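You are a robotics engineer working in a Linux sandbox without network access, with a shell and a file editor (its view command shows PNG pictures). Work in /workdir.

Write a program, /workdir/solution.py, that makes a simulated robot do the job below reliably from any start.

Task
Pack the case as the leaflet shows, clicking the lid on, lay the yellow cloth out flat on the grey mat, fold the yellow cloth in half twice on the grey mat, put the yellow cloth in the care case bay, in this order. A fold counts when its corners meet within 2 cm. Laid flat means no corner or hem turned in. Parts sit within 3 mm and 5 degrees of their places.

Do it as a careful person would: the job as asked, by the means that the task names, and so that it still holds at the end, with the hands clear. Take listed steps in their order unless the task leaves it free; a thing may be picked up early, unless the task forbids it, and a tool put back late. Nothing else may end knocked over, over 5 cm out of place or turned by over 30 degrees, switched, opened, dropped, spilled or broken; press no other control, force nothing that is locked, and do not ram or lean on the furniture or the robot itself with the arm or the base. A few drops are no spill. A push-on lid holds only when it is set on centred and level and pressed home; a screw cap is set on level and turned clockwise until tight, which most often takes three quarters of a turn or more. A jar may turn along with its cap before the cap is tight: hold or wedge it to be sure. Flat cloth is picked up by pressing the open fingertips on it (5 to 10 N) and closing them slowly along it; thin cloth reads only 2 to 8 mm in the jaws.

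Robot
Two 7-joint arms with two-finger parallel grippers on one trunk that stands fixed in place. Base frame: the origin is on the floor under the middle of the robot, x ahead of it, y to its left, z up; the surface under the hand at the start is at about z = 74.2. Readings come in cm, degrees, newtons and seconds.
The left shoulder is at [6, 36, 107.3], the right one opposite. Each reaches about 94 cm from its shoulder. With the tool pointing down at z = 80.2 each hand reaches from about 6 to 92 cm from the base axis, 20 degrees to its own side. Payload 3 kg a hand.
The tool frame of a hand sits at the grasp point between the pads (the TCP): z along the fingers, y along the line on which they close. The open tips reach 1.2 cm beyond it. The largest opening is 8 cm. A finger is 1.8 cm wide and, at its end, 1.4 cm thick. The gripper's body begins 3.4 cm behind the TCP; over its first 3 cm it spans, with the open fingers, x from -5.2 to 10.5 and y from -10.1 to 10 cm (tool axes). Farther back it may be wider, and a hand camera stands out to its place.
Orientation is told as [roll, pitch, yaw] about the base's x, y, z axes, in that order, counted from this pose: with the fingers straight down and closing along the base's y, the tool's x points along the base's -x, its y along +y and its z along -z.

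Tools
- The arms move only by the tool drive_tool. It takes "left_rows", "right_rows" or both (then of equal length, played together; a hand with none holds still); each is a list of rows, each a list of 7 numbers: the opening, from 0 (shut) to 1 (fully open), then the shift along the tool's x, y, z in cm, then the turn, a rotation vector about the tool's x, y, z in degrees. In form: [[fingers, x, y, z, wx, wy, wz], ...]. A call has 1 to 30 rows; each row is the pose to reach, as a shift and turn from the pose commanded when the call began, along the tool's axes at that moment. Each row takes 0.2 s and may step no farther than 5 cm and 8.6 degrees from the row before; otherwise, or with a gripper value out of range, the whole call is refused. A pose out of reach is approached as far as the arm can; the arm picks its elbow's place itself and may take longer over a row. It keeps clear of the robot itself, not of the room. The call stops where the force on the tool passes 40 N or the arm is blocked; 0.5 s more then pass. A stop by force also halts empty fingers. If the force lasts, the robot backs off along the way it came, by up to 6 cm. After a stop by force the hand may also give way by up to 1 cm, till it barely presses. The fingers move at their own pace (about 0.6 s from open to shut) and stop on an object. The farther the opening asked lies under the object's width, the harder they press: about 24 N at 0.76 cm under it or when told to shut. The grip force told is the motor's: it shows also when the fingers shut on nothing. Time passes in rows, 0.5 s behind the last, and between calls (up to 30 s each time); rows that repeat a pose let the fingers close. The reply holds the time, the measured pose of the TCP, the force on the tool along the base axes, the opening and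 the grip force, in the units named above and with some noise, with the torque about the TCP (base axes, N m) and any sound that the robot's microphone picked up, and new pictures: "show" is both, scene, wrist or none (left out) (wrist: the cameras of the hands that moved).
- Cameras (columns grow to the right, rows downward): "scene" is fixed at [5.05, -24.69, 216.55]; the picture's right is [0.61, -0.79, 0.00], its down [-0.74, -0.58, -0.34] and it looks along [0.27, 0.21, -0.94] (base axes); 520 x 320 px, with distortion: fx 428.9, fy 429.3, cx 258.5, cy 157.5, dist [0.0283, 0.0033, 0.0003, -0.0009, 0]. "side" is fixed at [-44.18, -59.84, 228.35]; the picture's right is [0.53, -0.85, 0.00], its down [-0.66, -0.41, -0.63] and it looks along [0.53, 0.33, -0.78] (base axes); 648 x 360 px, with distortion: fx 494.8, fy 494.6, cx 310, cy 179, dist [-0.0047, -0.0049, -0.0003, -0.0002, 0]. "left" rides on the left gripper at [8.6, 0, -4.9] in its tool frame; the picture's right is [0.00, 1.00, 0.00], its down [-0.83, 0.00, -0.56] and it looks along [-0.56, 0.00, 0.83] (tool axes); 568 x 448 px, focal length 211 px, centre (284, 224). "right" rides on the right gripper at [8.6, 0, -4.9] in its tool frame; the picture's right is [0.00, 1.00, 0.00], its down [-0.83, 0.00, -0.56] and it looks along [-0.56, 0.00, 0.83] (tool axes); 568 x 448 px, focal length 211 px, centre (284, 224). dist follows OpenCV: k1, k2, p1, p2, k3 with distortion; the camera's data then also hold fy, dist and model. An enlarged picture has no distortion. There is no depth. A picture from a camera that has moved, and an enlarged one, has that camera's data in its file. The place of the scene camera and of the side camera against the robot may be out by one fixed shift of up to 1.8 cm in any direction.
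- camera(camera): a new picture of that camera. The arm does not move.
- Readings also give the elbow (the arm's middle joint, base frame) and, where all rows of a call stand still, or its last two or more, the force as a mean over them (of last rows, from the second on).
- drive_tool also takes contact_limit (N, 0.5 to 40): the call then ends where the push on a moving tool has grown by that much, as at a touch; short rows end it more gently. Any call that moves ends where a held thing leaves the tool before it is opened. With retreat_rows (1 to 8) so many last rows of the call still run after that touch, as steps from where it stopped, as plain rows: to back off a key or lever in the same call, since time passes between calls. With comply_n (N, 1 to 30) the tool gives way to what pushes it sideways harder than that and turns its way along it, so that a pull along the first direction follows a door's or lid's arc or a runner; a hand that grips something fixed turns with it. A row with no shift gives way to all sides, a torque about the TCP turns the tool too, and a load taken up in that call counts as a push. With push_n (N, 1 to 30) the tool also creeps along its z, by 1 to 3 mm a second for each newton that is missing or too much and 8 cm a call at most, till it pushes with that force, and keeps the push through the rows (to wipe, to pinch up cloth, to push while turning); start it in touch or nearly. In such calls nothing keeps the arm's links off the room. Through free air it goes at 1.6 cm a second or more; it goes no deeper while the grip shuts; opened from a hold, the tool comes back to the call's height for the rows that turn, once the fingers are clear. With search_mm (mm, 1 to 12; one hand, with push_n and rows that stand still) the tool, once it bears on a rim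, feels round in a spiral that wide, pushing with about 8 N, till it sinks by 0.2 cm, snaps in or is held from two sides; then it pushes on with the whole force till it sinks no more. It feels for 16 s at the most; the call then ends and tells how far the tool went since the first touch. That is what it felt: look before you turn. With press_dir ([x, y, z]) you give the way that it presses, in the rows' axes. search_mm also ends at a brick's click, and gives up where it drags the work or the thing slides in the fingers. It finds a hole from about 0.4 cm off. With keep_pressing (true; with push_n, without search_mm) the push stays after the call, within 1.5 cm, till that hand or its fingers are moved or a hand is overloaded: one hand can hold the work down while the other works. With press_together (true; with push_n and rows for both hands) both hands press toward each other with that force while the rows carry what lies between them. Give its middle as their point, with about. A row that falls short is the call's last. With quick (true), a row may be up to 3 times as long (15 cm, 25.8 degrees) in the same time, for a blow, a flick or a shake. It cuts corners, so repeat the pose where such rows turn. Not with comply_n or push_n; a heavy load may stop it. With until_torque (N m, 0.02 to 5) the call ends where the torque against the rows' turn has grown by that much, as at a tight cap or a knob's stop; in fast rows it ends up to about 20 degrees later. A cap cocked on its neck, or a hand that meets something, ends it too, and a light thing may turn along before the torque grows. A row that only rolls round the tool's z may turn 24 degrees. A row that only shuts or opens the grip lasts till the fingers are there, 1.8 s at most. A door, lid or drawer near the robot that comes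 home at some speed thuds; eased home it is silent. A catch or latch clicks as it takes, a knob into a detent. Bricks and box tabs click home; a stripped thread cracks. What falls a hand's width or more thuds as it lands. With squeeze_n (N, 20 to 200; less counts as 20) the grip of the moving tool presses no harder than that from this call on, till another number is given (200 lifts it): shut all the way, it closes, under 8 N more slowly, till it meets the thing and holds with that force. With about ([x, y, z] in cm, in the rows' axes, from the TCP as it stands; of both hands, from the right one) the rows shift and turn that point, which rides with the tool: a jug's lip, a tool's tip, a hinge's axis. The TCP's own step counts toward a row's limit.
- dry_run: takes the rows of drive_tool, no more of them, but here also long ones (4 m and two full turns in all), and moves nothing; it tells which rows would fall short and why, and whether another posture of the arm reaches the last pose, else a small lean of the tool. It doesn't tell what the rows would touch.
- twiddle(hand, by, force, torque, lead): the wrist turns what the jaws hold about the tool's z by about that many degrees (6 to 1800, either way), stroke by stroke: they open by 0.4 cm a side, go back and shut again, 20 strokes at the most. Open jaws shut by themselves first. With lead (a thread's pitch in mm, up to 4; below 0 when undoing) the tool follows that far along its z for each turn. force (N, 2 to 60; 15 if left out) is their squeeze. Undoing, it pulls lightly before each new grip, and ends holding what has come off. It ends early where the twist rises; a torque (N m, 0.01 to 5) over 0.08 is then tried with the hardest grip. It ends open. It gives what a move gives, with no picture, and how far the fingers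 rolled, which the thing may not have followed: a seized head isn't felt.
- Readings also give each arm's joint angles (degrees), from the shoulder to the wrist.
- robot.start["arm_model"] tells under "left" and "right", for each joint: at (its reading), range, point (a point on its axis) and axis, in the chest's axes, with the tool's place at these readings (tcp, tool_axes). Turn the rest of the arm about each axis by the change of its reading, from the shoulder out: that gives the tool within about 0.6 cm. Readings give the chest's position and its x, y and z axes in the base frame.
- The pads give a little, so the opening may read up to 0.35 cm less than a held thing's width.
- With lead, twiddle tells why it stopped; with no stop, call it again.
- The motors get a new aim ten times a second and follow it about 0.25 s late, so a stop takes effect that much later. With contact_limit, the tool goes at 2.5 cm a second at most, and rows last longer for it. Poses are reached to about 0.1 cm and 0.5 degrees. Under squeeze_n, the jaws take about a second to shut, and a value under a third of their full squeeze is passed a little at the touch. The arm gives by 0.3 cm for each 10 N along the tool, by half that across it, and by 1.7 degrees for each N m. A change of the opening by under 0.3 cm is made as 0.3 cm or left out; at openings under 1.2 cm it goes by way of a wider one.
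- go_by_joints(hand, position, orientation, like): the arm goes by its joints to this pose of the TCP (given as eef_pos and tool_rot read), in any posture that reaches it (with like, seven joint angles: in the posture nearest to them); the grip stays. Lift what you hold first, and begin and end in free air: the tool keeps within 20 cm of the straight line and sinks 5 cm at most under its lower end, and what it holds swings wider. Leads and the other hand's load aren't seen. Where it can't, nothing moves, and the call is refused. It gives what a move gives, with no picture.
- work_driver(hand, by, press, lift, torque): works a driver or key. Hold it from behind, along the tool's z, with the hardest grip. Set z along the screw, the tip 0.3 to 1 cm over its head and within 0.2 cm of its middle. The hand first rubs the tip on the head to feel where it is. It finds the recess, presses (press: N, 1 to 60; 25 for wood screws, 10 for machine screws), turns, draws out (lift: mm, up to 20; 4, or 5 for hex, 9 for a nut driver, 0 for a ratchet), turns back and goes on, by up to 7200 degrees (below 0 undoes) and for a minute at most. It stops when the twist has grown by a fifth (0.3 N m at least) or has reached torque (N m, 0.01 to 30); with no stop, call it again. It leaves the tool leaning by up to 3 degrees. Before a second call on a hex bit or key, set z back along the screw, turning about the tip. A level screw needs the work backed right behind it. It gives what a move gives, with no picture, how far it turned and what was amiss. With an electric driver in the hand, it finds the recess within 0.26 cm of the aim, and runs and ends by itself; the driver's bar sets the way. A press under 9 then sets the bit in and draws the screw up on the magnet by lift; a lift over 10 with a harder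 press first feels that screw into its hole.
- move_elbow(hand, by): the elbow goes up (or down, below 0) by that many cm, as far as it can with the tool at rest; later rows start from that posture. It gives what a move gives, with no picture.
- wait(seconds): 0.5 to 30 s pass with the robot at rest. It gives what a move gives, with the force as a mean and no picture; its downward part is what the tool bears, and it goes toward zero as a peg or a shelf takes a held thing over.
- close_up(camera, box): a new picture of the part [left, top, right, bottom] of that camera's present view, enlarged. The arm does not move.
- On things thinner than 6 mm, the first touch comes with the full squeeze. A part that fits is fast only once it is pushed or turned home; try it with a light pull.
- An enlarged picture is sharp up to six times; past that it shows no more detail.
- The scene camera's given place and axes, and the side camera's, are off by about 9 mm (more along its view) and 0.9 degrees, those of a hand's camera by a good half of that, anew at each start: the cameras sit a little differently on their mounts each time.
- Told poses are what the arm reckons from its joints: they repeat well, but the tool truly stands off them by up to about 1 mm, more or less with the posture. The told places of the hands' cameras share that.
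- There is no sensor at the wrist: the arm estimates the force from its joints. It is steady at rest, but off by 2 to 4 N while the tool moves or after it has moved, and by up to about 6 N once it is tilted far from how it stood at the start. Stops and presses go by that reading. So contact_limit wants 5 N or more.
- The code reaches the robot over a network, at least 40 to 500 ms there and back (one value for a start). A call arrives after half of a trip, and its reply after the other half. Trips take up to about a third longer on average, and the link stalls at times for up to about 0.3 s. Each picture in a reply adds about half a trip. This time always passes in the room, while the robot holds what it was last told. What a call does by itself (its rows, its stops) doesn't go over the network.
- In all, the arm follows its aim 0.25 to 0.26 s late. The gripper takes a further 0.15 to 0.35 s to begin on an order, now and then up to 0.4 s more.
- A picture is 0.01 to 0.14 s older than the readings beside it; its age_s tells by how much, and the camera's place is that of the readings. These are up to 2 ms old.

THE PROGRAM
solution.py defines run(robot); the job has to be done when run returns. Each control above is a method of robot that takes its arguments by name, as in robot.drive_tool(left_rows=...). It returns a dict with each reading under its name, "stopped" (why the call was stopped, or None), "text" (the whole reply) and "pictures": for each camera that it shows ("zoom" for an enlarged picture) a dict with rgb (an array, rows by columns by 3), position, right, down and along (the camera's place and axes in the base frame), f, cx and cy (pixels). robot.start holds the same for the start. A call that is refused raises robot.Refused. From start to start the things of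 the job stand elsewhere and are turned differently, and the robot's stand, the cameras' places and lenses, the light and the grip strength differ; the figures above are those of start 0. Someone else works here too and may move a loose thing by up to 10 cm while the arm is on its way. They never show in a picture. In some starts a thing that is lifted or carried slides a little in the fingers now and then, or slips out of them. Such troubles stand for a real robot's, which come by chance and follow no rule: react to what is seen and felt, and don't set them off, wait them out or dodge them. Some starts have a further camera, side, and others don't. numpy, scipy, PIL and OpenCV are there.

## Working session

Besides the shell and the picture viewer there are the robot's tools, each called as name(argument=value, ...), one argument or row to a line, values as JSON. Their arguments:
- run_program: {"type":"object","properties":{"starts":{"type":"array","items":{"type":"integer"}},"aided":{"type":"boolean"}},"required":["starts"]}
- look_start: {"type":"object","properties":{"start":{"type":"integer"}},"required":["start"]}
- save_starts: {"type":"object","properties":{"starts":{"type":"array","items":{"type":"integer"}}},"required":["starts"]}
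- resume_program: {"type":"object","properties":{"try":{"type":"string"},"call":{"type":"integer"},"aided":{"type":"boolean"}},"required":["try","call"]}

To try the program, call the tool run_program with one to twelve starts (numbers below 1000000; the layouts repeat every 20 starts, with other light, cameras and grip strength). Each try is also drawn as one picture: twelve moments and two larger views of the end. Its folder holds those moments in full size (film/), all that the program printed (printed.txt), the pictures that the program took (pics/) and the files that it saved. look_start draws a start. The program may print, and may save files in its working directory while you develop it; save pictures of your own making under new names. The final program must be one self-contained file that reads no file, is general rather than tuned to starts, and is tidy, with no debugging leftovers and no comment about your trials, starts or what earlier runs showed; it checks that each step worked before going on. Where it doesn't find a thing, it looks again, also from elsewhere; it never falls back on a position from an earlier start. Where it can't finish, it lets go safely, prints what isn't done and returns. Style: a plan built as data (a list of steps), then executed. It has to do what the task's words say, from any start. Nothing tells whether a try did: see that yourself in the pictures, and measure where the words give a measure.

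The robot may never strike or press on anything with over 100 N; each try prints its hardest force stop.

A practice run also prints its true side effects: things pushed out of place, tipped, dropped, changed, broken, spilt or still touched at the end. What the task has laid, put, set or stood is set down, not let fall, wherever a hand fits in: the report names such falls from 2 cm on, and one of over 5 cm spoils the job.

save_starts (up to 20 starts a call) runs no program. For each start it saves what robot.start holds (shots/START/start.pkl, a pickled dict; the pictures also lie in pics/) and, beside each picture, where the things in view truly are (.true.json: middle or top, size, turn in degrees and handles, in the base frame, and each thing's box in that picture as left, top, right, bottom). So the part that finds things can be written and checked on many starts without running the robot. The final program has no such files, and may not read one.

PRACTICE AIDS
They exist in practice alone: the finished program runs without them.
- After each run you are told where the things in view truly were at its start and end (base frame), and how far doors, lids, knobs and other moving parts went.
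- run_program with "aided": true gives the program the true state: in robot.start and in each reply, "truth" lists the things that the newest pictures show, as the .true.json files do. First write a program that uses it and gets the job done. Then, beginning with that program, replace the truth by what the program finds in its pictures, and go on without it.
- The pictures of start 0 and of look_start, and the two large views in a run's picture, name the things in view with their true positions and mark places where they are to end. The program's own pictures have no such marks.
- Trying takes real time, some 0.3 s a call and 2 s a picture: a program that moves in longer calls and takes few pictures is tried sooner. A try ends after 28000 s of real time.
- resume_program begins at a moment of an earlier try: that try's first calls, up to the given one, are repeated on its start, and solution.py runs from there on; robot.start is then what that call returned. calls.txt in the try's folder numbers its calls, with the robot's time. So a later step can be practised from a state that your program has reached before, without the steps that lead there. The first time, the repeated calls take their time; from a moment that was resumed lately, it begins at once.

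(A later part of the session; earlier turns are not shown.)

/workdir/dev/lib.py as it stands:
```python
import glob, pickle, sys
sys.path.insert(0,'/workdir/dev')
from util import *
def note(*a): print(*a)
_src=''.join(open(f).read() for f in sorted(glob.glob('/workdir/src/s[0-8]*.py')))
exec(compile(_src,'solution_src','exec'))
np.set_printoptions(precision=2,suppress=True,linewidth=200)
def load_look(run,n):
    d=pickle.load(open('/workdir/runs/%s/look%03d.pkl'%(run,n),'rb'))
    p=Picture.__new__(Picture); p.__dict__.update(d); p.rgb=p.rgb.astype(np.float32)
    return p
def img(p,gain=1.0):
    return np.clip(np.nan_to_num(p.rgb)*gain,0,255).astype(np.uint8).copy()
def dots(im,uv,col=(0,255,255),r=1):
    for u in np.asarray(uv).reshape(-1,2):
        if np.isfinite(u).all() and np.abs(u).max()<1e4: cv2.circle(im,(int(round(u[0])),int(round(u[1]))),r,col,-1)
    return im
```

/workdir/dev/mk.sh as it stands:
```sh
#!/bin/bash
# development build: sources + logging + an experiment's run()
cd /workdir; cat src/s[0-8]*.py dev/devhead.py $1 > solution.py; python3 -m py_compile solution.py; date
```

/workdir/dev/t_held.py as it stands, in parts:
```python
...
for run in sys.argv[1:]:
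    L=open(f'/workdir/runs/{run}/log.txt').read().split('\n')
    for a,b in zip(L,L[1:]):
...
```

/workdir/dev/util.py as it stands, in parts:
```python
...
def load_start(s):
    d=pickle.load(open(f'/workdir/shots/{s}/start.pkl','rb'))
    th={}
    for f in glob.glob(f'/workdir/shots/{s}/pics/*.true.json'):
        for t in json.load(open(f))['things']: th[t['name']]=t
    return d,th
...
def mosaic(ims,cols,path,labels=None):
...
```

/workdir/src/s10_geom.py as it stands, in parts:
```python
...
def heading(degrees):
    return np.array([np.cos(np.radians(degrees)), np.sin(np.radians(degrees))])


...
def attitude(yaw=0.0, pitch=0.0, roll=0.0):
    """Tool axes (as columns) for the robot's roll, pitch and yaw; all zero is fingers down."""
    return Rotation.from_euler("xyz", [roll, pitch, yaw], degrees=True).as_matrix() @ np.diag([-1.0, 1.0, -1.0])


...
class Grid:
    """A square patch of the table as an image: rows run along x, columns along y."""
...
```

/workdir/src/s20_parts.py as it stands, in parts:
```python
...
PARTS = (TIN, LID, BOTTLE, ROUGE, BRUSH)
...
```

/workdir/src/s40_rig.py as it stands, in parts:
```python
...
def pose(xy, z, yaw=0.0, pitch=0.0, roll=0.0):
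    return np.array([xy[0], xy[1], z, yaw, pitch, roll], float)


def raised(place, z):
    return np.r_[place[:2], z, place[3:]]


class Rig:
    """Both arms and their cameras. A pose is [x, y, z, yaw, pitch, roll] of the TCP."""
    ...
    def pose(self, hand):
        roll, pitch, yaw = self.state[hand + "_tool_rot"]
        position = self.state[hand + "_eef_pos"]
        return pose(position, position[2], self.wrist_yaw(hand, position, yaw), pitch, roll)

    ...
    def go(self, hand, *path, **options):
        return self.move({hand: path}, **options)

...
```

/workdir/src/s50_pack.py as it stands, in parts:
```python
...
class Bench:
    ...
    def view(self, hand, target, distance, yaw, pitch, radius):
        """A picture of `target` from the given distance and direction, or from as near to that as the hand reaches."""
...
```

```bash
cd /workdir; grep -v "look " runs/009_start2/log.txt | cut -c1-170 | head -24; for s in 0 1 3 4 5 6 17 18 38; do echo == $s; grep -h "held\|STOP\|HOLES\|searched\|blocked" runs/009_start$s/log.txt | sed "s/array//g; s/'true', //; s/  */ /g; s/stopped in row//; s/; the comm.*//" | cut -c1-150; done
```

```text
  41.1   32 table 74.03 Frame(origin=array([50.92, -8.5 ]), yaw=0.0) {'left': array([-0.66, -0.26, -1.01, -0.03, -0.54,  0.33]), 'right': array([ 0.07,  0.68, -0.13,  0.0
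  53.1   44 case Frame(origin=array([ 47.93, -40.98]), yaw=-0.2035028113214087) 0.84
  59.1   49 survey red lid [36.41 18.23] 0.74
  59.1   50 survey wax tin [34.56 38.23] 0.69
  59.1   51 survey polish bottle [32.8 26.7] 0.54
  59.1   52 survey rouge stick [49.11 21.49] 0.73
  59.1   53 survey wax brush [46.12 16.38] 0.73
  65.4   57 sight wax tin [34.51 38.33] 0.49 0.89 err [-0.09  0.03]
  72.4   63 gripped wax tin 0.0 [ 0.12 -0.02  3.9  -0.1  -0.3   0.1 ] 24.3 ('true', array([ 0.03, -0.04,  3.93]), {'tilt': 0})
  77.2   67 sight wax tin [34.51 38.31] 0.56 0.91 err [-0.09  0.01]
  83.5   71 gripped wax tin 0.0 [-0.01 -0.02  3.79 -0.1   0.1   0.  ] 24.7 ('true', array([-0.03,  0.1 ,  3.82]), {'tilt': 0})
  88.3   75 sight wax tin [34.49 38.34] 0.54 0.91 err [-0.11  0.04]
  94.8   78 gripped wax tin 0.0 [-0.    0.06  3.94  0.4   0.    0.  ] 25.8 ('true', array([-0.13,  0.07,  3.97]), {'tilt': 0})
  99.2   81 sight wax tin [34.51 38.32] 0.56 0.87 err [-0.09  0.02]
 105.7   85 gripped wax tin 0.0 [ 0.02 -0.02  3.76  0.2  -0.1   0.  ] 25.4 ('true', array([-0.01,  0.07,  3.79]), {'tilt': 0})
 110.5   89 sight wax tin [34.5  38.32] 0.53 0.88 err [-0.1   0.02]
 116.8   92 gripped wax tin 0.0 [ 0.01 -0.02  3.72 -0.3   0.4  -0.1 ] 25.8 ('true', array([-0.07,  0.09,  3.75]), {'tilt': 0})
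 121.5   96 sight wax tin [34.5  38.32] 0.48 0.89 err [-0.1   0.02]
 128.2  100 gripped wax tin 0.0 [ 0.06 -0.04  3.87  0.1   0.    0.3 ] 24.0 ('true', array([0.01, 0.02, 3.9 ]), {'tilt': 0})
 132.5  103 sight wax tin [34.5 38.3] 0.49 0.91 err [-0.1  0. ]
 139.0  108 gripped wax tin 0.0 [ 0.02 -0.03  3.83 -0.1  -0.1  -0.2 ] 25.5 ('true', array([0.01, 0.1 , 3.86]), {'tilt': 0})
 143.9  112 sight wax tin [34.51 38.33] 0.55 0.9 err [-0.09  0.03]
 150.4  116 gripped wax tin 0.0 [-0.02  0.04  3.84  0.   -0.2  -0.2 ] 22.4 ('true', array([-0.08,  0.1 ,  3.87]), {'tilt': 0})
 155.3  120 sight wax tin [34.52 38.33] 0.53 0.87 err [-0.08  0.03]
== 0
 86.4 75 held wax tin [-0.35 0. 0.09] -0.67 0.84 (([-0.08, -0.03, -0.04]), {'tilt': 0})
 113.8 95 held wax tin [ 0.24 0. -0.1 ] -1.23 0.78 (([ 0.03, -0.02, 0.03]), {'tilt': 0})
 139.9 121 held red lid [ 0.27 0. -0.23] -0.34 0.76 (([ 0. , -0.05, 0.02]), {'tilt': 1})
 183.3 166 held polish bottle [-0.19 -0. 0.27] -1.21 0.6 (([ 0.08, -0.07, 0.03]), {'tilt': 1})
 212.2 197 held polish bottle [ 0.36 -0. 1.05] -3.22 0.61 (([ 0.01, -0.05, -0.06]), {'tilt': 1})
 242.2 228 held rouge stick [ 0.04 0. -0.09] -0.65 0.96 (([ 0.01, -0.01, -0.03]), {'tilt': 0})
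 269.4 259 held wax brush [-0.03 0. 0.01] -1.07 0.71 (([ 0.12, 0.02, -0.03]), {'tilt': 1})
== 1
 85.7 69 held wax tin [-0.1 0. 0.11] 0.31 0.88 (([ 0.02, -0.05, 0.01]), {'tilt': 0})
 85.7 70 HOLES NOT SEEN
 106.8 84 STOP  7 (right hand): the held thing left the tool
 106.8 84 carry  7 (right hand): the held thing left the tool
 139.6 108 held polish bottle [-0.21 -0. 0.05] 1.11 0.86 (([-0.05, -0.01, -0.01]), {'tilt': 0})
 159.3 122 STOP  15 (right hand): the held thing left the tool
 159.3 122 carry  15 (right hand): the held thing left the tool
 198.6 158 held red lid [-0.01 0. 0.03] -0.02 0.83 (([-0.04, -0.06, -0.05]), {'tilt': 1})
 198.6 159 HOLES NOT SEEN
 232.0 194 held polish bottle [ 0.52 -0. 0.4 ] 2.87 0.61 (([-0.07, -0.04, 0.01]), {'tilt': 0})
 258.4 218 STOP  13 (right hand): the held thing left the tool
 258.4 218 carry  13 (right hand): the held thing left the tool
 291.8 248 held rouge stick [ 0.09 0. -0.1 ] 0.03 0.93 (([-0.04, -0. , 0.05]), {'tilt': 1})
 319.5 274 held wax brush [ 0.06 0. -0.22] 1.24 0.73 (([ 0.11, -0.02, -0.07]), {'tilt': 1})
 346.8 296 held wax brush [-0.22 -0. 0.3 ] -1.46 0.86 (([-0.04, 0.02, 0. ]), {'tilt': 0})
== 3
 92.7 77 held wax tin [-0.24 0. 0.14] 0.53 0.76 (([ 0.08, -0.05, -0.01]), {'tilt': 1})
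 123.0 104 held rouge stick [ 0.16 -0. -0.22] -0.14 0.82 (([ 0.05, -0.06, -0.01]), {'tilt': 1})
 149.4 123 held red lid [ 0.2 -0. -0.29] 0.09 0.92 (([-0.08, -0. , -0.04]), {'tilt': 0})
 181.7 150 held red lid [-0.32 0. 0.62] -7.52 0.83 (([-0.05, -0.08, -0.11]), {'tilt': 1})
 227.9 190 held polish bottle [-0.17 0. 0.54] -5.76 0.52 (([-0.01, 0.02, 0.04]), {'tilt': 0})
 262.0 218 held polish bottle [-0.22 -0. 0.22] -2.9 0.66 (([-0.1 , -0.05, -0.01]), {'tilt': 0})
 290.5 245 held rouge stick [ 0.11 0. -0.09] -0.94 0.95 (([ 0.05, -0.02, -0.01]), {'tilt': 1})
 323.8 277 held wax brush [-0.03 0. -0.08] 0.59 0.92 (([-0.12, -0.03, 0.13]), {'tilt': 1})
 357.7 305 held wax brush [-0.04 -0. -0.07] 0.31 0.9 (([-0.08, -0.08, -0.05]), {'tilt': 1})
== 4
 79.9 64 STOP  7 (right hand): the held thing left the tool
 79.9 64 carry  7 (right hand): the held thing left the tool
 111.1 89 held wax tin [-0.48 -0. 0.38] -2.52 0.74 (([-0.58, 0.01, -0.06]), {'tilt': 0})
 125.4 102 STOP  3 (right hand): it sank and bears again, or is held from two sides
 125.4 102 searched [-0.3 0.19 -0.07 -0. 0.1 0. ] [-1. 3. 1.2]  3 (right hand): it sank and bears again, or is held from two sides
 145.8 119 held red lid [0.1 0. 0. ] 0.03 1.0 (([ 0.03, -0.06, 0.21]), {'tilt': 0})
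 183.4 158 STOP  18 (right hand): the held thing left the tool
 183.4 158 carry  18 (right hand): the held thing left the tool
 219.0 191 held polish bottle [-0.14 0. -0.44] 4.92 0.77 (([ 0.11, -0.01, -0.06]), {'tilt': 0})
 247.1 222 held rouge stick [ 0.18 -0. -0.2 ] 0.29 0.98 (([0.12, 0. , 0.13]), {'tilt': 0})
 275.8 248 held wax brush [-0.08 0. -0.08] -0.25 0.84 (([ 0.08, 0.02, -0.02]), {'tilt': 1})
== 5
 81.2 73 held wax tin [-0.18 -0. 0.09] 0.54 0.86 (([0.07, 0.04, 0. ]), {'tilt': 1})
 108.5 96 held wax tin [-0.78 0. 0.12] 3.71 0.88 (([-0.67, -0. , 0. ]), {'tilt': 0})
 120.8 109 STOP  3 (right hand): it sank and bears again, or is held from two sides
 120.8 109 searched [-0.43 -0.04 0.02 -0.1 0. 0.3 ] [-0.4 -1.8 0.7]  3 (right hand): it sank and bears again, or is held from two sides
 142.4 128 held red lid [-0.41 0. 0.7 ] -7.72 0.95 (([-0.07, -0. , -0.11]), {'tilt': 0})
 185.4 173 held polish bottle [-0.24 0. 0.33] -3.19 0.65 (([ 0.04, 0.07, -0. ]), {'tilt': 1})
 211.4 197 held polish bottle [-0.17 0. 0.21] -1.83 0.65 (([0. , 0. , 0.05]), {'tilt': 1})
 242.8 228 held rouge stick [-0.02 0. -0.13] -0.15 0.82 (([-0.04, 0.04, -0.09]), {'tilt': 1})
 269.0 251 held rouge stick [ 0.06 0. -0.12] -0.4 0.96 (([-0.09, -0. , 0.06]), {'tilt': 1})
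 299.5 309 held wax brush [-0.09 -0. 0.08] -1.2 0.73 (([ 0.08, -0.02, -0.01]), {'tilt': 1})
 326.4 367 held wax brush [-0.01 0. -0.13] 0.7 0.84 (([ 0.02, 0.04, -0.05]), {'tilt': 2})
 340.6 449 STOP  3 (right hand): it sank and bears again, or is held from two sides
 340.6 449 searched [ 0.01 -0.43 0.68 0.1 -0.8 -0.4 ] [-1.4 -0.2 1.3]  3 (right hand): it sank and bears again, or is held from two sides
 359.1 566 searched [-0.1 -0.52 0.62 -0. -1. -0.2 ] [1.6 1.9 5.4] None
 377.7 686 searched [-0.15 -0.59 0.53 0.6 -1. -0.2 ] [ 0.1 -1.9 5.5] None
== 6
 11.7 8 STOP  12 (right hand): the force on the tool passed its limit at 40 N (the readings are from after th
 90.5 69 STOP  12 (left hand): the held thing left the tool
 90.5 69 carry  12 (left hand): the held thing left the tool
 135.9 106 held wax tin [-0.17 0. 0.06] -0.29 0.88 (([-0.02, -0.03, 0.02]), {'tilt': 0})
 165.3 128 held polish bottle [-0.22 0. 0.01] 0.57 0.61 (([-0.01, 0. , -0.07]), {'tilt': 1})
 190.8 149 held red lid [-0.11 -0. 0.29] -3.87 1.0 (([-0.02, 0.05, 0.04]), {'tilt': 0})
 219.4 173 held red lid [0.01 0. 0.16] -3.13 1.0 (([-0.02, -0.02, -0.02]), {'tilt': 0})
 261.7 211 held polish bottle [-0.14 0. -0.17] 1.95 0.87 (([-0.04, -0.01, -0.04]), {'tilt': 0})
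 292.1 239 held rouge stick [ 0.03 0. -0.03] -0.88 0.91 (([ 0.06, 0.06, -0.03]), {'tilt': 0})
 321.8 264 held rouge stick [ 0.08 -0. -0.05] -1.07 0.95 (([ 0.09, -0.03, -0.04]), {'tilt': 1})
 332.8 277 STOP  3 (right hand): it sank and bears again, or is held from two sides
 332.8 277 searched [-0.01 -0.01 -0.02 0.4 0.4 -0.6 ] [-0.7 2.1 0.9]  3 (right hand): it sank and bears again, or is held from two sides
 357.9 304 held wax brush [ 0.05 -0. -0.08] 1.12 1.0 (([0.04, 0. , 0.04]), {'tilt': 1})
 387.1 331 held wax brush [ 0.17 -0. -0.25] 1.49 0.93 (([ 0.05, -0.03, -0.01]), {'tilt': 1})
== 17
 82.8 69 held wax tin [-0.18 -0. 0.13] -0.13 0.94 (([-0.03, 0.01, -0.02]), {'tilt': 0})
 108.6 94 held red lid [ 0.05 -0. 0.31] -2.97 0.93 (([0.07, 0.01, 0.11]), {'tilt': 3})
 147.8 133 held polish bottle [-0.27 0. -0.02] 3.85 0.78 (([-0.07, -0.03, 0.07]), {'tilt': 0})
 174.4 157 held rouge stick [0.02 0. 0.03] -0.13 0.95 (([ 0.06, -0.06, -0.01]), {'tilt': 0})
 202.8 186 held wax brush [-0.17 0. 0.16] -1.73 0.85 (([-0.06, -0.07, -0.06]), {'tilt': 1})
 231.0 208 held wax brush [-0.15 -0. 0.02] 1.14 0.86 (([-0.04, -0.02, 0.03]), {'tilt': 1})
== 18
 97.8 81 held polish bottle [-0.22 0. 0.06] 1.08 0.88 (([-0.15, -0.03, 0.05]), {'tilt': 0})
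 127.3 102 held wax tin [0.07 0. 0.04] -0.8 1.0 (([-0.03, 0.06, 0.01]), {'tilt': 0})
 189.7 152 held wax tin [-0.66 0. 0.11] 2.68 0.94 (([-0.71, 0.03, 0.1 ]), {'tilt': 0})
 207.9 179 STOP  3 (right hand): it sank and bears again, or is held from two sides
 207.9 179 searched [-0.35 0.2 0. -0. 0.1 0.1 ] [-0.4 0.1 -0.6]  3 (right hand): it sank and bears again, or is held from two sides
 235.3 201 held red lid [-0.1 0. 0.18] -1.61 1.0 (([-0.09, -0.02, 0.08]), {'tilt': 0})
 279.1 243 held polish bottle [ 0.29 -0. 0.26] -4.56 0.68 (([-0.09, -0.01, 0.04]), {'tilt': 0})
 320.1 329 held rouge stick [ 0.5 0. -0.6] 0.73 0.85 (([-0.14, -0.03, 0.08]), {'tilt': 1})
 358.8 399 held rouge stick [ 0.34 0. -1.71] 16.52 0.74 (([-0.08, -0.06, 0.12]), {'tilt': 1})
 390.5 451 held wax brush [ 0.02 0. -0.02] 0.18 0.95 (([0. , 0.03, 0.04]), {'tilt': 0})
 421.8 472 held wax brush [ 0.1 0. -0.1] 1.51 1.0 (([0.05, 0.02, 0.12]), {'tilt': 0})
== 38
 92.1 77 held wax tin [ 0.26 -0. -0.02] -1.13 0.88 (([0.11, 0.03, 0.05]), {'tilt': 1})
 121.1 98 held wax tin [-0.64 -0. 0.16] 3.43 0.81 (([-0.54, 0. , 0.12]), {'tilt': 1})
 132.5 109 STOP  3 (right hand): it sank and bears again, or is held from two sides
 132.5 109 searched [-0.26 0.16 0.05 0.6 0.2 0.4 ] [-0.3 -2.7 -0.2]  3 (right hand): it sank and bears again, or is held from two sides
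 157.9 129 held red lid [-0.48 0. 0.63] 16.46 0.7 (([ 0. , -0.02, 0.01]), {'tilt': 0})
 203.5 176 held polish bottle [-0.18 0. -0.14] 2.93 0.85 (([0.01, 0.04, 0.01]), {'tilt': 0})
 240.3 210 held rouge stick [ 0.15 -0. -0.3 ] 0.69 0.61 (([-0.09, -0.04, 0.08]), {'tilt': 0})
 271.6 240 held rouge stick [ 0.09 0. -0.1 ] -0.05 0.98 (([0.07, 0.05, 0.06]), {'tilt': 1})
 306.6 278 held wax brush [ 0.03 0. -0.02] 0.19 0.98 (([-0.02, 0.04, 0.08]), {'tilt': 1})
 337.3 307 held wax brush [-0.1 -0. 0.02] -0.16 0.78 (([0.09, 0.02, 0.08]), {'tilt': 1})
```

```bash
cd /workdir && for s in 1 4 6; do echo == $s; grep -v "look " runs/009_start$s/log.txt | grep -B2 -A7 "carry " | grep -v STOP| sed "s/array//g; s/'true', //; s/  */ /g; s/stopped in row//; s/; the comm.*//" | cut -c1-130; done; grep -h "heard" runs/009_start*/log.txt | cut -c12-80 | sort | uniq -c; grep -h "touched\|pressed\|pushed" runs/009_start*/log.txt | cut -c12-100
```

```text
== 1
 104.7 83 gripped polish bottle 3.29 [ 0.04 -0.04 -0.03 0.1 0. -0.2 ] 36.3 (([ 0. , -0.03, -0.06]), {'tilt': 0})
 106.8 84 carry  7 (right hand): the held thing left the tool
 117.8 91 survey red lid [40.18 19.18] 0.71
 117.8 92 survey polish bottle [37.08 27.27] 0.42
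 117.8 93 survey rouge stick [46.9 15.9] 0.85
 117.8 94 survey wax brush [57.01 41.97] 0.66
 128.8 100 sight polish bottle [37.07 27.04] 0.72 0.8 err [-0.13 0.04]
 134.0 103 gripped polish bottle 3.29 [-0.02 0.01 -0.01 -0.1 0.1 0.1 ] 36.2 (([-0.15, 0.05, -0.04]), {'tilt': 0})
 139.6 108 held polish bottle [-0.21 -0. 0.05] 1.11 0.86 (([-0.05, -0.01, -0.01]), {'tilt': 0})
--
 153.9 118 gripped red lid 5.32 [-0.04 -0.05 -0.06 -0.2 0. 0.1 ] 36.5 (([-0.08, 0.03, -0.09]), {'tilt': 0})
 159.3 122 carry  15 (right hand): the held thing left the tool
 168.9 129 survey red lid [47.26 14.02] 0.29
 168.9 130 survey polish bottle [59.9 3.48] 0.67
 168.9 130 survey rouge stick [46.85 15.91] 0.84
 168.9 131 survey wax brush [57.01 41.96] 0.66
 178.7 138 survey red lid [ 54.77 -14.08] 0.64
 178.7 139 survey polish bottle [59.9 3.48] 0.64
 178.7 140 survey rouge stick [46.8 15.85] 0.8
--
 258.4 218 heard: thud ['heard']
 258.4 218 carry  13 (right hand): the held thing left the tool
 267.6 225 survey rouge stick [30.58 18.15] 0.11
 267.6 226 survey wax brush [56.95 41.96] 0.67
 276.2 233 survey rouge stick [ 56.59 -15.66] 0.8
 276.2 235 survey wax brush [56.94 41.96] 0.64
 281.4 239 sight rouge stick [ 56.63 -15.79] 0.85 0.82 err [-0.07 0.11]
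 285.7 242 gripped rouge stick 2.2 [-0. 0.01 0.01 0.2 0.1 0. ] 36.2 (([-0.07, -0.02, -0.02]), {'tilt': 1})
 291.8 248 held rouge stick [ 0.09 0. -0.1 ] 0.03 0.93 (([-0.04, -0. , 0.05]), {'tilt': 1})
== 4
 76.4 61 gripped wax tin 4.94 [ 0.06 -0.01 0.01 -0.1 -0.2 -0.1 ] 19.7 (([ 0.26, -0.02, 0.04]), {'tilt': 0})
 79.9 64 carry  7 (right hand): the held thing left the tool
 90.1 71 survey red lid [39.73 13.13] 0.68
 90.1 72 survey wax tin [37.16 -0.55] 0.69
 90.1 73 survey polish bottle [34.44 31.19] 0.64
 90.1 73 survey rouge stick [53.7 8.35] 0.86
 90.1 74 survey wax brush [47.47 15.69] 0.72
 100.1 80 sight wax tin [36.52 -0.48] 0.35 0.62 err [-0.58 -0.08]
 105.0 84 gripped wax tin 4.89 [ 0.03 0.05 -0.06 0. -0.2 0.2 ] 20.3 (([-0.54, 0.02, -0.03]), {'tilt': 0})
--
 177.6 151 gripped polish bottle 3.34 [-0.01 -0.02 -0.01 0.3 -0.1 -0.3 ] 20.2 (([-0.01, 0.01, -0.03]), {'tilt': 0})
 183.4 158 carry  18 (right hand): the held thing left the tool
 192.2 166 survey polish bottle [49.38 44.44] 0.27
 192.2 167 survey rouge stick [53.72 8.36] 0.85
 192.2 167 survey wax brush [47.49 15.69] 0.74
 200.6 174 survey polish bottle [50.42 -9.14] 0.6
 200.6 175 survey rouge stick [53.72 8.36] 0.82
 200.6 176 survey wax brush [47.49 15.71] 0.72
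 206.1 181 sight polish bottle [50.16 -9.25] 0.75 0.83 err [ 0.06 -0.05]
== 6
 85.6 65 gripped wax tin 4.86 [ 0.03 -0.04 -0.04 -0.1 -0.1 0. ] 36.6 (([-0. , 0.04, -0.04]), {'tilt': 0})
 90.5 69 carry  12 (left hand): the held thing left the tool
 98.0 75 survey red lid [44.9 31.89] 0.71
 98.0 75 survey wax tin [64.2 38.06] 0.47
 98.0 76 survey polish bottle [42.71 40.06] 0.54
 98.0 77 survey rouge stick [52.37 30.72] 0.87
 98.0 78 survey wax brush [45.4 49.46] 0.72
 104.3 81 sight wax tin none 0.24
 112.7 88 survey red lid [44.92 31.88] 0.71
      9      heard: snap ['heard']
      1      heard: thud ['heard']
 pushed [0.09 0.   0.01 0.5  0.   0.1 ] [-3.4  0.4 14.3]
 touched 0.09 [-0.4  0.2  1.3]
 pressed 0.02 [-8.3  0.1 29.7]
 pushed [ 0.11  0.    0.16 -0.   -0.5   0.2 ] [-4.2 -0.7 15.7]
 touched 0.08 [0.2 0.5 0.5]
 pressed 0.03 [-11.2   0.4  29. ]
 pushed [ 0.06 -0.02  0.14 -0.1   0.   -0.5 ] [-3.5  0.9 15.3]
 touched 0.07 [ 1.1 -0.1  2.7]
 pressed 0.01 [-9.6  1.2 29.4]
 pushed [ 0.06  0.02  0.09  0.   -0.1   0.1 ] [-5.4  0.9 15.5]
 touched 0.06 [ 0.5 -0.5 -0.4]
 pressed 0.01 [-12.2  -2.1  31. ]
 pushed [ 0.13 -0.04 -0.06  0.   -0.1   0.3 ] [-2.7 -1.  13.9]
 touched 0.08 [1.6 0.9 2.1]
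 pressed 0.03 [-8.1 -0.4 29.9]
 pushed [ 0.13  0.02  0.01  0.   -0.3  -0.1 ] [-5.4 -1.3 14.9]
 touched 0.07 [-1.1 -1.9 -1. ]
 pressed 0.02 [-15.   -2.7  29.6]
 pushed [ 0.04  0.01  0.2   0.   -0.1   0.1 ] [-4.6  4.  14.6]
 touched 0.05 [ 0.1  1.1 -1.2]
 pressed 0.0 [-8.7  4.  28.5]
 pushed [ 0.07 -0.05 -0.04 -0.   -0.3   0.1 ] [-5.2 -2.5 13.6]
 touched 0.05 [-0.7 -1.3  0.5]
 pressed 0.01 [-11.1  -3.7  29.2]
 pushed [ 0.1   0.02  0.04  0.1  -0.1  -0.1 ] [-3.6  1.2 15.5]
 touched 0.07 [-1.3  2.3  3.4]
 pressed 0.01 [-11.    1.4  28.8]
```

View /workdir/runs/009_start2/film.png

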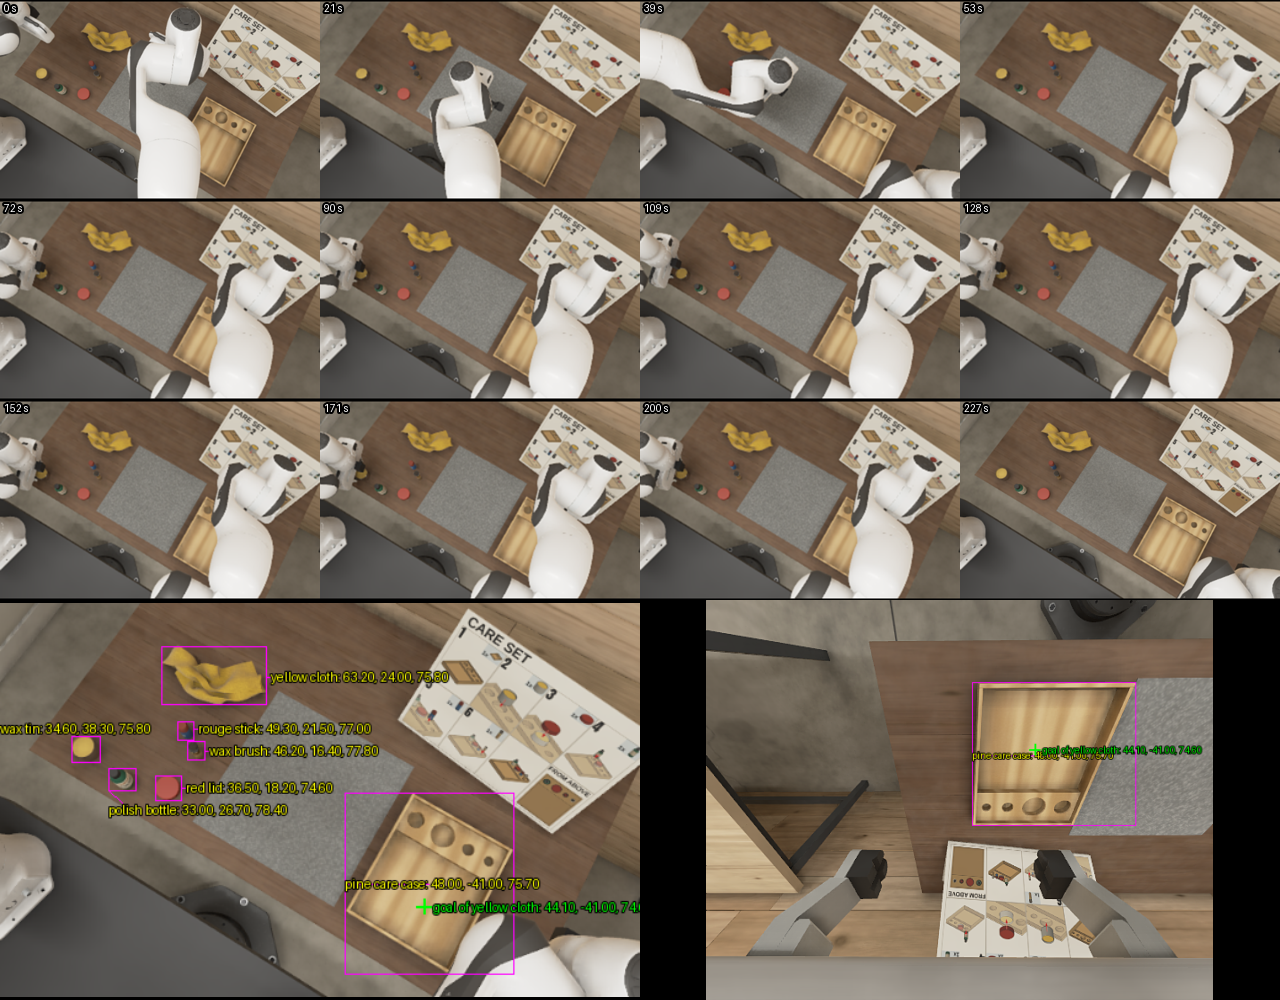

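```bash
cd /workdir && sed -n 24,40p runs/009_start2/calls.txt; cat > dev/x_dbg.py <<'EOF'
def run(robot):
    print(robot.start['text'])
    rig=Rig(robot); rig.opening['left']=6.8
    p=rig.pose('left'); print(p)
    rig.go('left',raised(p,77.4),step=0.5,contact_limit=8); print(rig.state['text'])
    rig.go('left',raised(p,77.4),step=0.5,contact_limit=8); print(rig.state['text'])
EOF
dev/mk.sh dev/x_dbg.py
```

```text
24 41.1 s drive_tool
25 41.3 s close_up
26 46.6 s drive_tool
27 48.8 s drive_tool
28 48.9 s close_up
29 53.1 s drive_tool
30 53.3 s close_up
31 55.9 s drive_tool
32 56.0 s close_up
33 59.1 s drive_tool
34 59.3 s close_up
35 65.4 s drive_tool
36 65.5 s close_up
37 66.7 s drive_tool
38 67.5 s drive_tool
39 68.4 s drive_tool
40 69.2 s drive_tool
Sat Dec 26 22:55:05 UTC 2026
```

resume_program(
  try="009_start2",
  call=37,
)

```text
start 2: the program ran to its end; ended at 68 s after 2 calls; force stops 0; side effects: none; picture: runs/010_start2/film.png
truly, at the start (base frame, cm): polish bottle middle [33.0, 26.7, 78.4], turned -7.0 degrees; wax tin middle [34.6, 38.3, 75.8], turned -123.0 degrees; rouge stick middle [49.3, 21.5, 77.0], turned -122.0 degrees; wax brush middle [46.2, 16.4, 77.8], turned -159.0 degrees; red lid middle [36.5, 18.2, 74.6], turned -36.0 degrees; yellow cloth middle [63.2, 24.0, 75.8], its own corners [[60.5, 36.4, 74.1], [61.2, 26.9, 74.1], [71.1, 18.2, 74.1], [72.2, 18.9, 74.1]], 23% lying open; grey mat top [51.0, -8.5, 74.2], turned -90.0 degrees; care case bay top [44.1, -41.0, 74.6], turned -90.0 degrees; pine care case middle [48.0, -41.0, 75.7], turned -90.0 degrees; leaflet middle [83.3, -40.1, 87.3], turned -98.0 degrees
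truly, at the end (base frame, cm): polish bottle middle [33.0, 26.7, 78.4], turned -7.0 degrees; wax tin middle [34.6, 38.3, 75.8], turned -123.0 degrees; rouge stick middle [49.3, 21.5, 77.0], turned -122.0 degrees; wax brush middle [46.2, 16.4, 77.8], turned -159.0 degrees; red lid middle [36.5, 18.2, 74.6], turned -36.0 degrees; yellow cloth middle [63.2, 24.0, 75.8], its own corners [[60.5, 36.4, 74.1], [61.2, 26.9, 74.1], [71.1, 18.2, 74.1], [72.2, 18.9, 74.1]], 23% lying open; grey mat top [51.0, -8.5, 74.2], turned -90.0 degrees; care case bay top [44.1, -41.0, 74.6], turned -90.0 degrees; pine care case middle [48.0, -41.0, 75.7], turned -90.0 degrees; leaflet middle [83.3, -40.1, 87.3], turned -98.0 degrees
-79.2, 173.7, -33.1, 8.5, -52.7]
left_elbow: [12.69, 40.7, 138.89]
left hand out of reach, approached as far as the arm can: row 2 (row 2: the arm would meet the robot's body; short by 0.6 cm and 0.0 degrees)
right_eef_pos: [58.61, -40.96, 93.75]
right_tool_rot: [0.0, 21.8, -1.4]
right_contact_force: [-1.0, -1.2, 0.1]
right_wrist_torque: [0.1, -0.12, -0.05]
right_width: 8.0
right_grasp_force: 0.0
right_joint angles: [-5.2, 18.2, 0.3, 112.0, -1.5, 71.6, -2.7]
right_elbow: [23.59, -37.6, 134.71]
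left joints allow a turn about the tool's z of: [0.0, -170.0]
chest position: [0.0, 0.0, 107.28]
chest axes: [[1.0, 0.0, -0.0001], [0.0, 1.0, 0.0001], [0.0001, -0.0001, 1.0]]
[ 34.61  38.33  81.34 -70.2   -0.3    0.1 ]
clock: 67.5
left_eef_pos: [34.57, 38.36, 81.32]
left_tool_rot: [0.1, -0.3, -70.1]
left_contact_force: [1.2, -0.2, 2.8]
left_wrist_torque: [0.02, 0.06, 0.15]
left_width: 6.79
left_grasp_force: 0.0
left_joint angles: [63.7, -4.9, -79.1, 173.7, -33.1, 8.4, -52.8]
left_elbow: [12.71, 40.59, 138.9]
left hand out of reach, approached as far as the arm can: row 1 (row 1: the arm would meet the robot's body; short by 0.5 cm and 0.0 degrees)
right_eef_pos: [58.6, -40.98, 93.74]
right_tool_rot: [0.0, 21.8, -1.5]
right_contact_force: [-1.2, -1.1, 0.1]
right_wrist_torque: [0.12, -0.15, -0.01]
right_width: 8.0
right_grasp_force: 0.0
right_joint angles: [-5.2, 18.2, 0.3, 112.0, -1.5, 71.6, -2.8]
right_elbow: [23.71, -37.61, 134.7]
left joints allow a turn about the tool's z of: [0.0, -170.0]
chest position: [-0.01, 0.01, 107.28]
chest axes: [[1.0, 0.0, 0.0], [0.0, 1.0, 0.0], [0.0, 0.0, 1.0]]
clock: 68.4
left_eef_pos: [34.58, 38.35, 81.33]
left_tool_rot: [0.1, -0.3, -70.1]
left_contact_force: [1.2, -0.2, 2.7]
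left_wrist_torque: [0.02, 0.06, 0.15]
left_width: 6.79
left_grasp_force: 0.1
left_joint angles: [63.7, -4.9, -79.1, 173.7, -33.1, 8.4, -52.8]
left_elbow: [12.71, 40.59, 138.9]
left hand out of reach, approached as far as the arm can: row 1 (row 1: the arm would meet the robot's body; short by 0.5 cm and 0.0 degrees)
right_eef_pos: [58.6, -40.98, 93.75]
right_tool_rot: [0.0, 21.8, -1.5]
right_contact_force: [-1.2, -1.1, 0.1]
right_wrist_torque: [0.13, -0.15, -0.02]
right_width: 8.0
right_grasp_force: 0.2
right_joint angles: [-5.2, 18.2, 0.3, 112.0, -1.5, 71.6, -2.8]
right_elbow: [23.71, -37.61, 134.7]
left joints allow a turn about the tool's z of: [0.0, -170.0]
chest position: [-0.01, 0.01, 107.28]
chest axes: [[1.0, 0.0, 0.0], [0.0, 1.0, 0.0], [0.0, 0.0, 1.0]]
```

```bash
cd /workdir && cat > dev/t_near.py <<'EOF'
exec(open('/workdir/dev/lib.py').read())
rows=[]
for s in range(20):
    d,th=load_start(s)
    for n,t in th.items():
        if n in [p.name for p in PARTS]:
            c=np.array(t['centre'][:2]); rows.append((np.linalg.norm(c-[6,36]),np.linalg.norm(c-[6,-36]),s,n,c))
for r in sorted(rows,key=lambda r:r[0])[:14]: print('%.1f %.1f'%r[:2],*r[2:])
d,th=load_start(2); print(d['arm_model']['left'])
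EOF
python3 dev/t_near.py; cat > dev/x_dbg.py <<'EOF'
def run(robot):
    rig=Rig(robot); rig.opening['left']=6.8
    def dry(hand,t):
        b=rig.pose(hand); ax=attitude(*b[3:])
        row=[rig.opening[hand]/8,*((t[:3]-b[:3])@ax).tolist(),*Rotation.from_matrix(ax.T@attitude(*t[3:])).as_rotvec(degrees=True).tolist()]
        return robot.dry_run(**{hand+'_rows':[row]})
    r=dry('left',pose((34.6,38.3),77.4,-70)); print(r.keys()); print(r['text'])
    rig.go('left',pose((34.6,38.3),90,-70),pose((48,38.3),90,0))
    for xy in ((34.6,38.3),(31,37),(27,36)):
        for yaw in (-90,0,60):
            rig.go('left',pose((48,38.3),92,yaw))
            print(xy,yaw,dry('left',pose(xy,75.4,yaw))['text'][:420].replace('\n',' | '))
    for d in (76,78,80,82):
        print(d,dry('right',pose(np.array([6,-36])+d*heading(62),77.4,40))['text'][:420].replace('\n',' | '))
EOF
dev/mk.sh dev/x_dbg.py
```

```text
28.4 67.2 13 polish bottle [32.5 25.7]
28.6 68.3 2 polish bottle [33.  26.7]
28.7 79.6 2 wax tin [34.6 38.3]
28.8 73.0 4 polish bottle [34.4 31.3]
29.2 71.3 9 rouge stick [34.4 29.4]
29.8 57.9 8 rouge stick [29.1 17.1]
31.8 79.8 0 polish bottle [37.8 37.2]
31.8 82.1 13 wax brush [37.6 39.8]
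32.6 70.3 1 polish bottle [37.3 26.9]
33.3 76.5 8 polish bottle [39.2 32.9]
33.9 56.8 13 red lid [32.1 14.4]
34.3 61.4 0 red lid [35.2 18. ]
34.3 57.9 11 wax brush [33.2 15.1]
34.8 76.1 11 polish bottle [40.5 31.8]
{'at': [2.6, -29.45, 1.1, 149.76, 0.63, 59.69, 3.23], 'range': [[-164.0, 164.0], [-99.0, 99.0], [-164.0, 164.0], [6.0, 174.0], [-164.0, 164.0], [-33.0, 179.0], [-209.0, 119.0]], 'point': [[6.0, 36.0, 0.0], [6.0, 36.0, 0.0], [-9.52, 36.71, 27.52], [-2.35, 36.22, 31.57], [34.9, 34.02, 19.32], [34.9, 34.02, 19.32], [43.68, 33.52, 8.62]], 'axis': [[0.0, 0.0, -1.0], [0.0454, 0.999, 0.0], [0.4912, -0.0223, -0.8708], [0.0621, 0.998, 0.0094], [-0.862, 0.0489, 0.5046], [0.0566, 0.9984, 0.0], [-0.0001, 0.0, 1.0]], 'slides': [False, False, False, False, False, False, False], 'tcp': [43.69, 33.52, -1.38], 'tool_axes': [[-1.0, 0.0002, -0.0001], [0.0002, 1.0, 0.0], [0.0001, 0.0, -1.0]]}
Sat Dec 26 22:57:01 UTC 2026
```

resume_program(
  try="009_start2",
  call=37,
)

```text
start 2: the program ran to its end; ended at 104 s after 26 calls; force stops 0; side effects: none; picture: runs/011_start2/film.png
truly, at the start (base frame, cm): polish bottle middle [33.0, 26.7, 78.4], turned -7.0 degrees; wax tin middle [34.6, 38.3, 75.8], turned -123.0 degrees; rouge stick middle [49.3, 21.5, 77.0], turned -122.0 degrees; wax brush middle [46.2, 16.4, 77.8], turned -159.0 degrees; red lid middle [36.5, 18.2, 74.6], turned -36.0 degrees; yellow cloth middle [63.2, 24.0, 75.8], its own corners [[60.5, 36.4, 74.1], [61.2, 26.9, 74.1], [71.1, 18.2, 74.1], [72.2, 18.9, 74.1]], 23% lying open; grey mat top [51.0, -8.5, 74.2], turned -90.0 degrees; care case bay top [44.1, -41.0, 74.6], turned -90.0 degrees; pine care case middle [48.0, -41.0, 75.7], turned -90.0 degrees; leaflet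 middle [83.3, -40.1, 87.3], turned -98.0 degrees
truly, at the end (base frame, cm): polish bottle middle [33.0, 26.7, 78.4], turned -7.0 degrees; wax tin middle [34.6, 38.3, 75.8], turned -123.0 degrees; rouge stick middle [49.3, 21.5, 77.0], turned -122.0 degrees; wax brush middle [46.2, 16.4, 77.8], turned -159.0 degrees; red lid middle [36.5, 18.2, 74.6], turned -36.0 degrees; yellow cloth middle [63.2, 24.0, 75.8], its own corners [[60.5, 36.4, 74.1], [61.2, 26.9, 74.1], [71.1, 18.2, 74.1], [72.2, 18.9, 74.1]], 23% lying open; grey mat top [51.0, -8.5, 74.2], turned -90.0 degrees; care case bay top [44.1, -41.0, 74.6], turned -90.0 degrees; pine care case middle [48.0, -41.0, 75.7], turned -90.0 degrees; leaflet middle [83.3, -40.1, 87.3], turned -98.0 degrees
dict_keys(['stopped', 'text', 'left hand would fall short', 'pictures'])
left hand would fall short: row 1 (row 1: joint 4 at its end (1 is at the shoulder); short by 3.9 cm and 0.0 degrees; another posture of the arm reaches the last pose)
(34.6, 38.3) -90 every row is in reach
(34.6, 38.3) 0 every row is in reach
(34.6, 38.3) 60 every row is in reach
(31, 37) -90 every row is in reach
(31, 37) 0 every row is in reach
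(31, 37) 60 every row is in reach
(27, 36) -90 every row is in reach
(27, 36) 0 every row is in reach
(27, 36) 60 every row is in reach
76 right hand would fall short: row 1 (row 1: the arm would meet the other arm; short by 8.1 cm and 5.0 degrees; no clear posture reaches the last pose from here; it does with the tool turned by [10.0, -11.0, 0.0] degrees about the base axes)
78 right hand would fall short: row 1 (row 1: the arm would meet the other arm; short by 9.7 cm and 6.0 degrees; no clear posture reaches the last pose from here; it does with the tool turned by [30.0, -3.0, 0.0] degrees about the base axes)
80 right hand would fall short: row 1 (row 1: the arm would meet the other arm; short by 10.8 cm and 7.0 degrees; no clear posture reaches the last pose from here; it does with the tool turned by [30.0, -3.0, 0.0] degrees about the base axes)
82 right hand would fall short: row 1 (row 1: the arm would meet the other arm; short by 11.5 cm and 6.0 degrees; no clear posture reaches the last pose from here; it does with the tool turned by [19.0, -23.0, 0.0] degrees about the base axes)
```

```bash
cd /workdir && cat > dev/x_dbg.py <<'EOF'
def run(robot):
    rig=Rig(robot); rig.opening['left']=6.8
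    J=lambda: np.round(rig.state['left_joint angles'])
    short=lambda: [rig.state[k][-100:] for k in rig.state if 'reach' in k]
    def dry(hand,t):
        b=rig.pose(hand); ax=attitude(*b[3:])
        row=[rig.opening[hand]/8,*((t[:3]-b[:3])@ax).tolist(),*Rotation.from_matrix(ax.T@attitude(*t[3:])).as_rotvec(degrees=True).tolist()]
        return robot.dry_run(**{hand+'_rows':[row]})['text'][28:170]
    rig.go('left',pose((34.6,38.3),92,-70))
    for reset in (0,1):
      for xy in ((34.6,38.3),(31,37),(27,36)):
        for yaw in (-70,30):
            rig.go('left',pose((50,38.3),98,yaw))
            if reset: rig.state=robot.go_by_joints(hand='left',position=[50,38.3,98],orientation=[0,0,yaw],like=[0,0,0,135,0,45,-yaw])
            a=J()
            rig.go('left',pose(xy,88,yaw)); print(reset,xy,yaw,a,J(),short(),dry('left',pose(xy,75.4,yaw)))
EOF
dev/mk.sh dev/x_dbg.py
```

```text
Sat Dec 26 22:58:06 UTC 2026
```

resume_program(
  try="009_start2",
  call=37,
)

```text
start 2: the program ran to its end; ended at 172 s after 43 calls; force stops 0; side effects: none; picture: runs/012_start2/film.png
truly, at the start (base frame, cm): polish bottle middle [33.0, 26.7, 78.4], turned -7.0 degrees; wax tin middle [34.6, 38.3, 75.8], turned -123.0 degrees; rouge stick middle [49.3, 21.5, 77.0], turned -122.0 degrees; wax brush middle [46.2, 16.4, 77.8], turned -159.0 degrees; red lid middle [36.5, 18.2, 74.6], turned -36.0 degrees; yellow cloth middle [63.2, 24.0, 75.8], its own corners [[60.5, 36.4, 74.1], [61.2, 26.9, 74.1], [71.1, 18.2, 74.1], [72.2, 18.9, 74.1]], 23% lying open; grey mat top [51.0, -8.5, 74.2], turned -90.0 degrees; care case bay top [44.1, -41.0, 74.6], turned -90.0 degrees; pine care case middle [48.0, -41.0, 75.7], turned -90.0 degrees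; leaflet middle [83.3, -40.1, 87.3], turned -98.0 degrees
truly, at the end (base frame, cm): polish bottle middle [33.0, 26.7, 78.4], turned -7.0 degrees; wax tin middle [34.6, 38.3, 75.8], turned -123.0 degrees; rouge stick middle [49.3, 21.5, 77.0], turned -122.0 degrees; wax brush middle [46.2, 16.4, 77.8], turned -159.0 degrees; red lid middle [36.5, 18.2, 74.6], turned -36.0 degrees; yellow cloth middle [63.2, 24.0, 75.8], its own corners [[60.5, 36.4, 74.1], [61.2, 26.9, 74.1], [71.1, 18.2, 74.1], [72.2, 18.9, 74.1]], 23% lying open; grey mat top [51.0, -8.5, 74.2], turned -90.0 degrees; care case bay top [44.1, -41.0, 74.6], turned -90.0 degrees; pine care case middle [48.0, -41.0, 75.7], turned -90.0 degrees; leaflet middle [83.3, -40.1, 87.3], turned -98.0 degrees
 37) -70 [ 72. -35. -73. 142. -41.  57. -43.] [ -58.  -86.   84.  174.   83.   87. -122.] ['row 6 (row 6: joint 4 at its end (1 is at the shoulder); short by 1.1 cm and 0.0 degrees)'] 
0 (31, 37) 30 [-92. -80.  75. 139.  72.  92. -23.] [-58. -99.  88. 174.  88.  98. -22.] ['row 6 (row 6: joint 2, 4 at its end (1 is at the shoulder); short by 0.9 cm and 0.0 degrees)'] 
0 (27, 36) -70 [ -89.  -67.   77.  139.   65.   81. -119.] [ -58.  -98.   83.  174.   84.   99. -121.] ['row 6 (row 6: joint 2, 4 at its end (1 is at the shoulder); short by 1.4 cm and 0.0 degrees)'] row 1 (row 1: joint 2, 4 at its end (1 is at the shoulder); short by 15.0 cm and 0.0 degrees; another posture of the arm reaches the last pose
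0 (27, 36) 30 [-93. -80.  75. 139.  72.  92. -22.] [-58. -99.  83. 174.  84. 100. -22.] ['row 6 (row 6: joint 2, 4 at its end (1 is at the shoulder); short by 1.4 cm and 0.0 degrees)'] row 1 (row 1: joint 2, 4 at its end (1 is at the shoulder); short by 15.1 cm and 0.0 degrees; another posture of the arm reaches the last pose
1 (34.6, 38.3) -70 [ 83. -67. -77. 140. -65.  81. -27.] [ 45. -39. -66. 172. -58.  42. -36.] [] row 1 (row 1: the arm would meet the robot's body; short by 5.8 cm and 0.0 degrees; another posture of the arm reaches the last pose)
1 (34.6, 38.3) 30 [-34. -13.  31. 146.   9.  46.  20.] [-45. -31.  55. 173.  47.  35.  -5.] [] 
1 (31, 37) -70 [ 83. -67. -77. 140. -65.  81. -27.] [ 43. -46. -63. 174. -58.  49. -34.] ["row 6 (row 6: the arm would meet the robot's body; short by 2.8 cm and 0.0 degrees)"] row 1 (row 1: the arm would meet the robot's body; short by 14.2 cm and 0.0 degrees; another posture of the arm reaches the last pose)
1 (31, 37) 30 [-34. -13.  31. 145.   9.  46.  20.] [-58. -86.  84. 174.  84.  87. -22.] ['row 6 (row 6: joint 4 at its end (1 is at the shoulder); short by 1.1 cm and 0.0 degrees)'] 
1 (27, 36) -70 [ 83. -67. -77. 140. -65.  81. -27.] [ 46. -54. -64. 173. -60.  57. -32.] ["row 6 (row 6: the arm would meet the robot's body; short by 3.4 cm and 0.0 degrees)"] row 1 (row 1: the arm would meet the robot's body; short by 16.7 cm and 0.0 degrees; another posture of the arm reaches the last pose)
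1 (27, 36) 30 [-34. -13.  31. 146.   9.  46.  20.] [-55. -79.  77. 174.  76.  80. -19.] ['row 6 (row 6: joint 4 at its end (1 is at the shoulder); short by 1.8 cm and 0.0 degrees)'] row 1 (row 1: joint 2, 4 at its end (1 is at the shoulder); short by 14.6 cm and 0.0 degrees; another posture of the arm reaches the last pose
```

```bash
cd /workdir && cat > dev/t_tin.py <<'EOF'
exec(open('/workdir/dev/lib.py').read())
def sightings(name,runs):
    for run in runs:
        L=open(f'/workdir/runs/{run}/log.txt').read().split('\n')
        for a,b in zip(L,L[1:]):
            if ' sight '+name in b and 'look' in a:
                p=load_look(run,int(a.split()[3])); t=[t for t in p.truth if t['name']==name]
                if t: yield run,p,t[0],b
RUNS=['009_start%d'%s for s in (0,1,3,4,5,6,17,18,38)]
if __name__=='__main__':
    ims=[];labs=[]
    for run,p,t,b in sightings('wax tin',RUNS):
        c=np.array(t['centre']); z=t['foot_top_z'][1]
        g=Grid(c,4,30); im=np.clip(np.nan_to_num(g.view(p,z)),0,255).astype(np.uint8)[::-1,::-1].copy()
        cv2.circle(im,(120,120),75,(0,255,255),1)
        ims.append(im); labs.append(run[9:]+' '+b[b.find('err')+3:] if 'err' in b else 'none')
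    mosaic(ims,7,'/workdir/v/tin.png',labs)
EOF
python3 dev/t_tin.py
```

```text
(no output)
```

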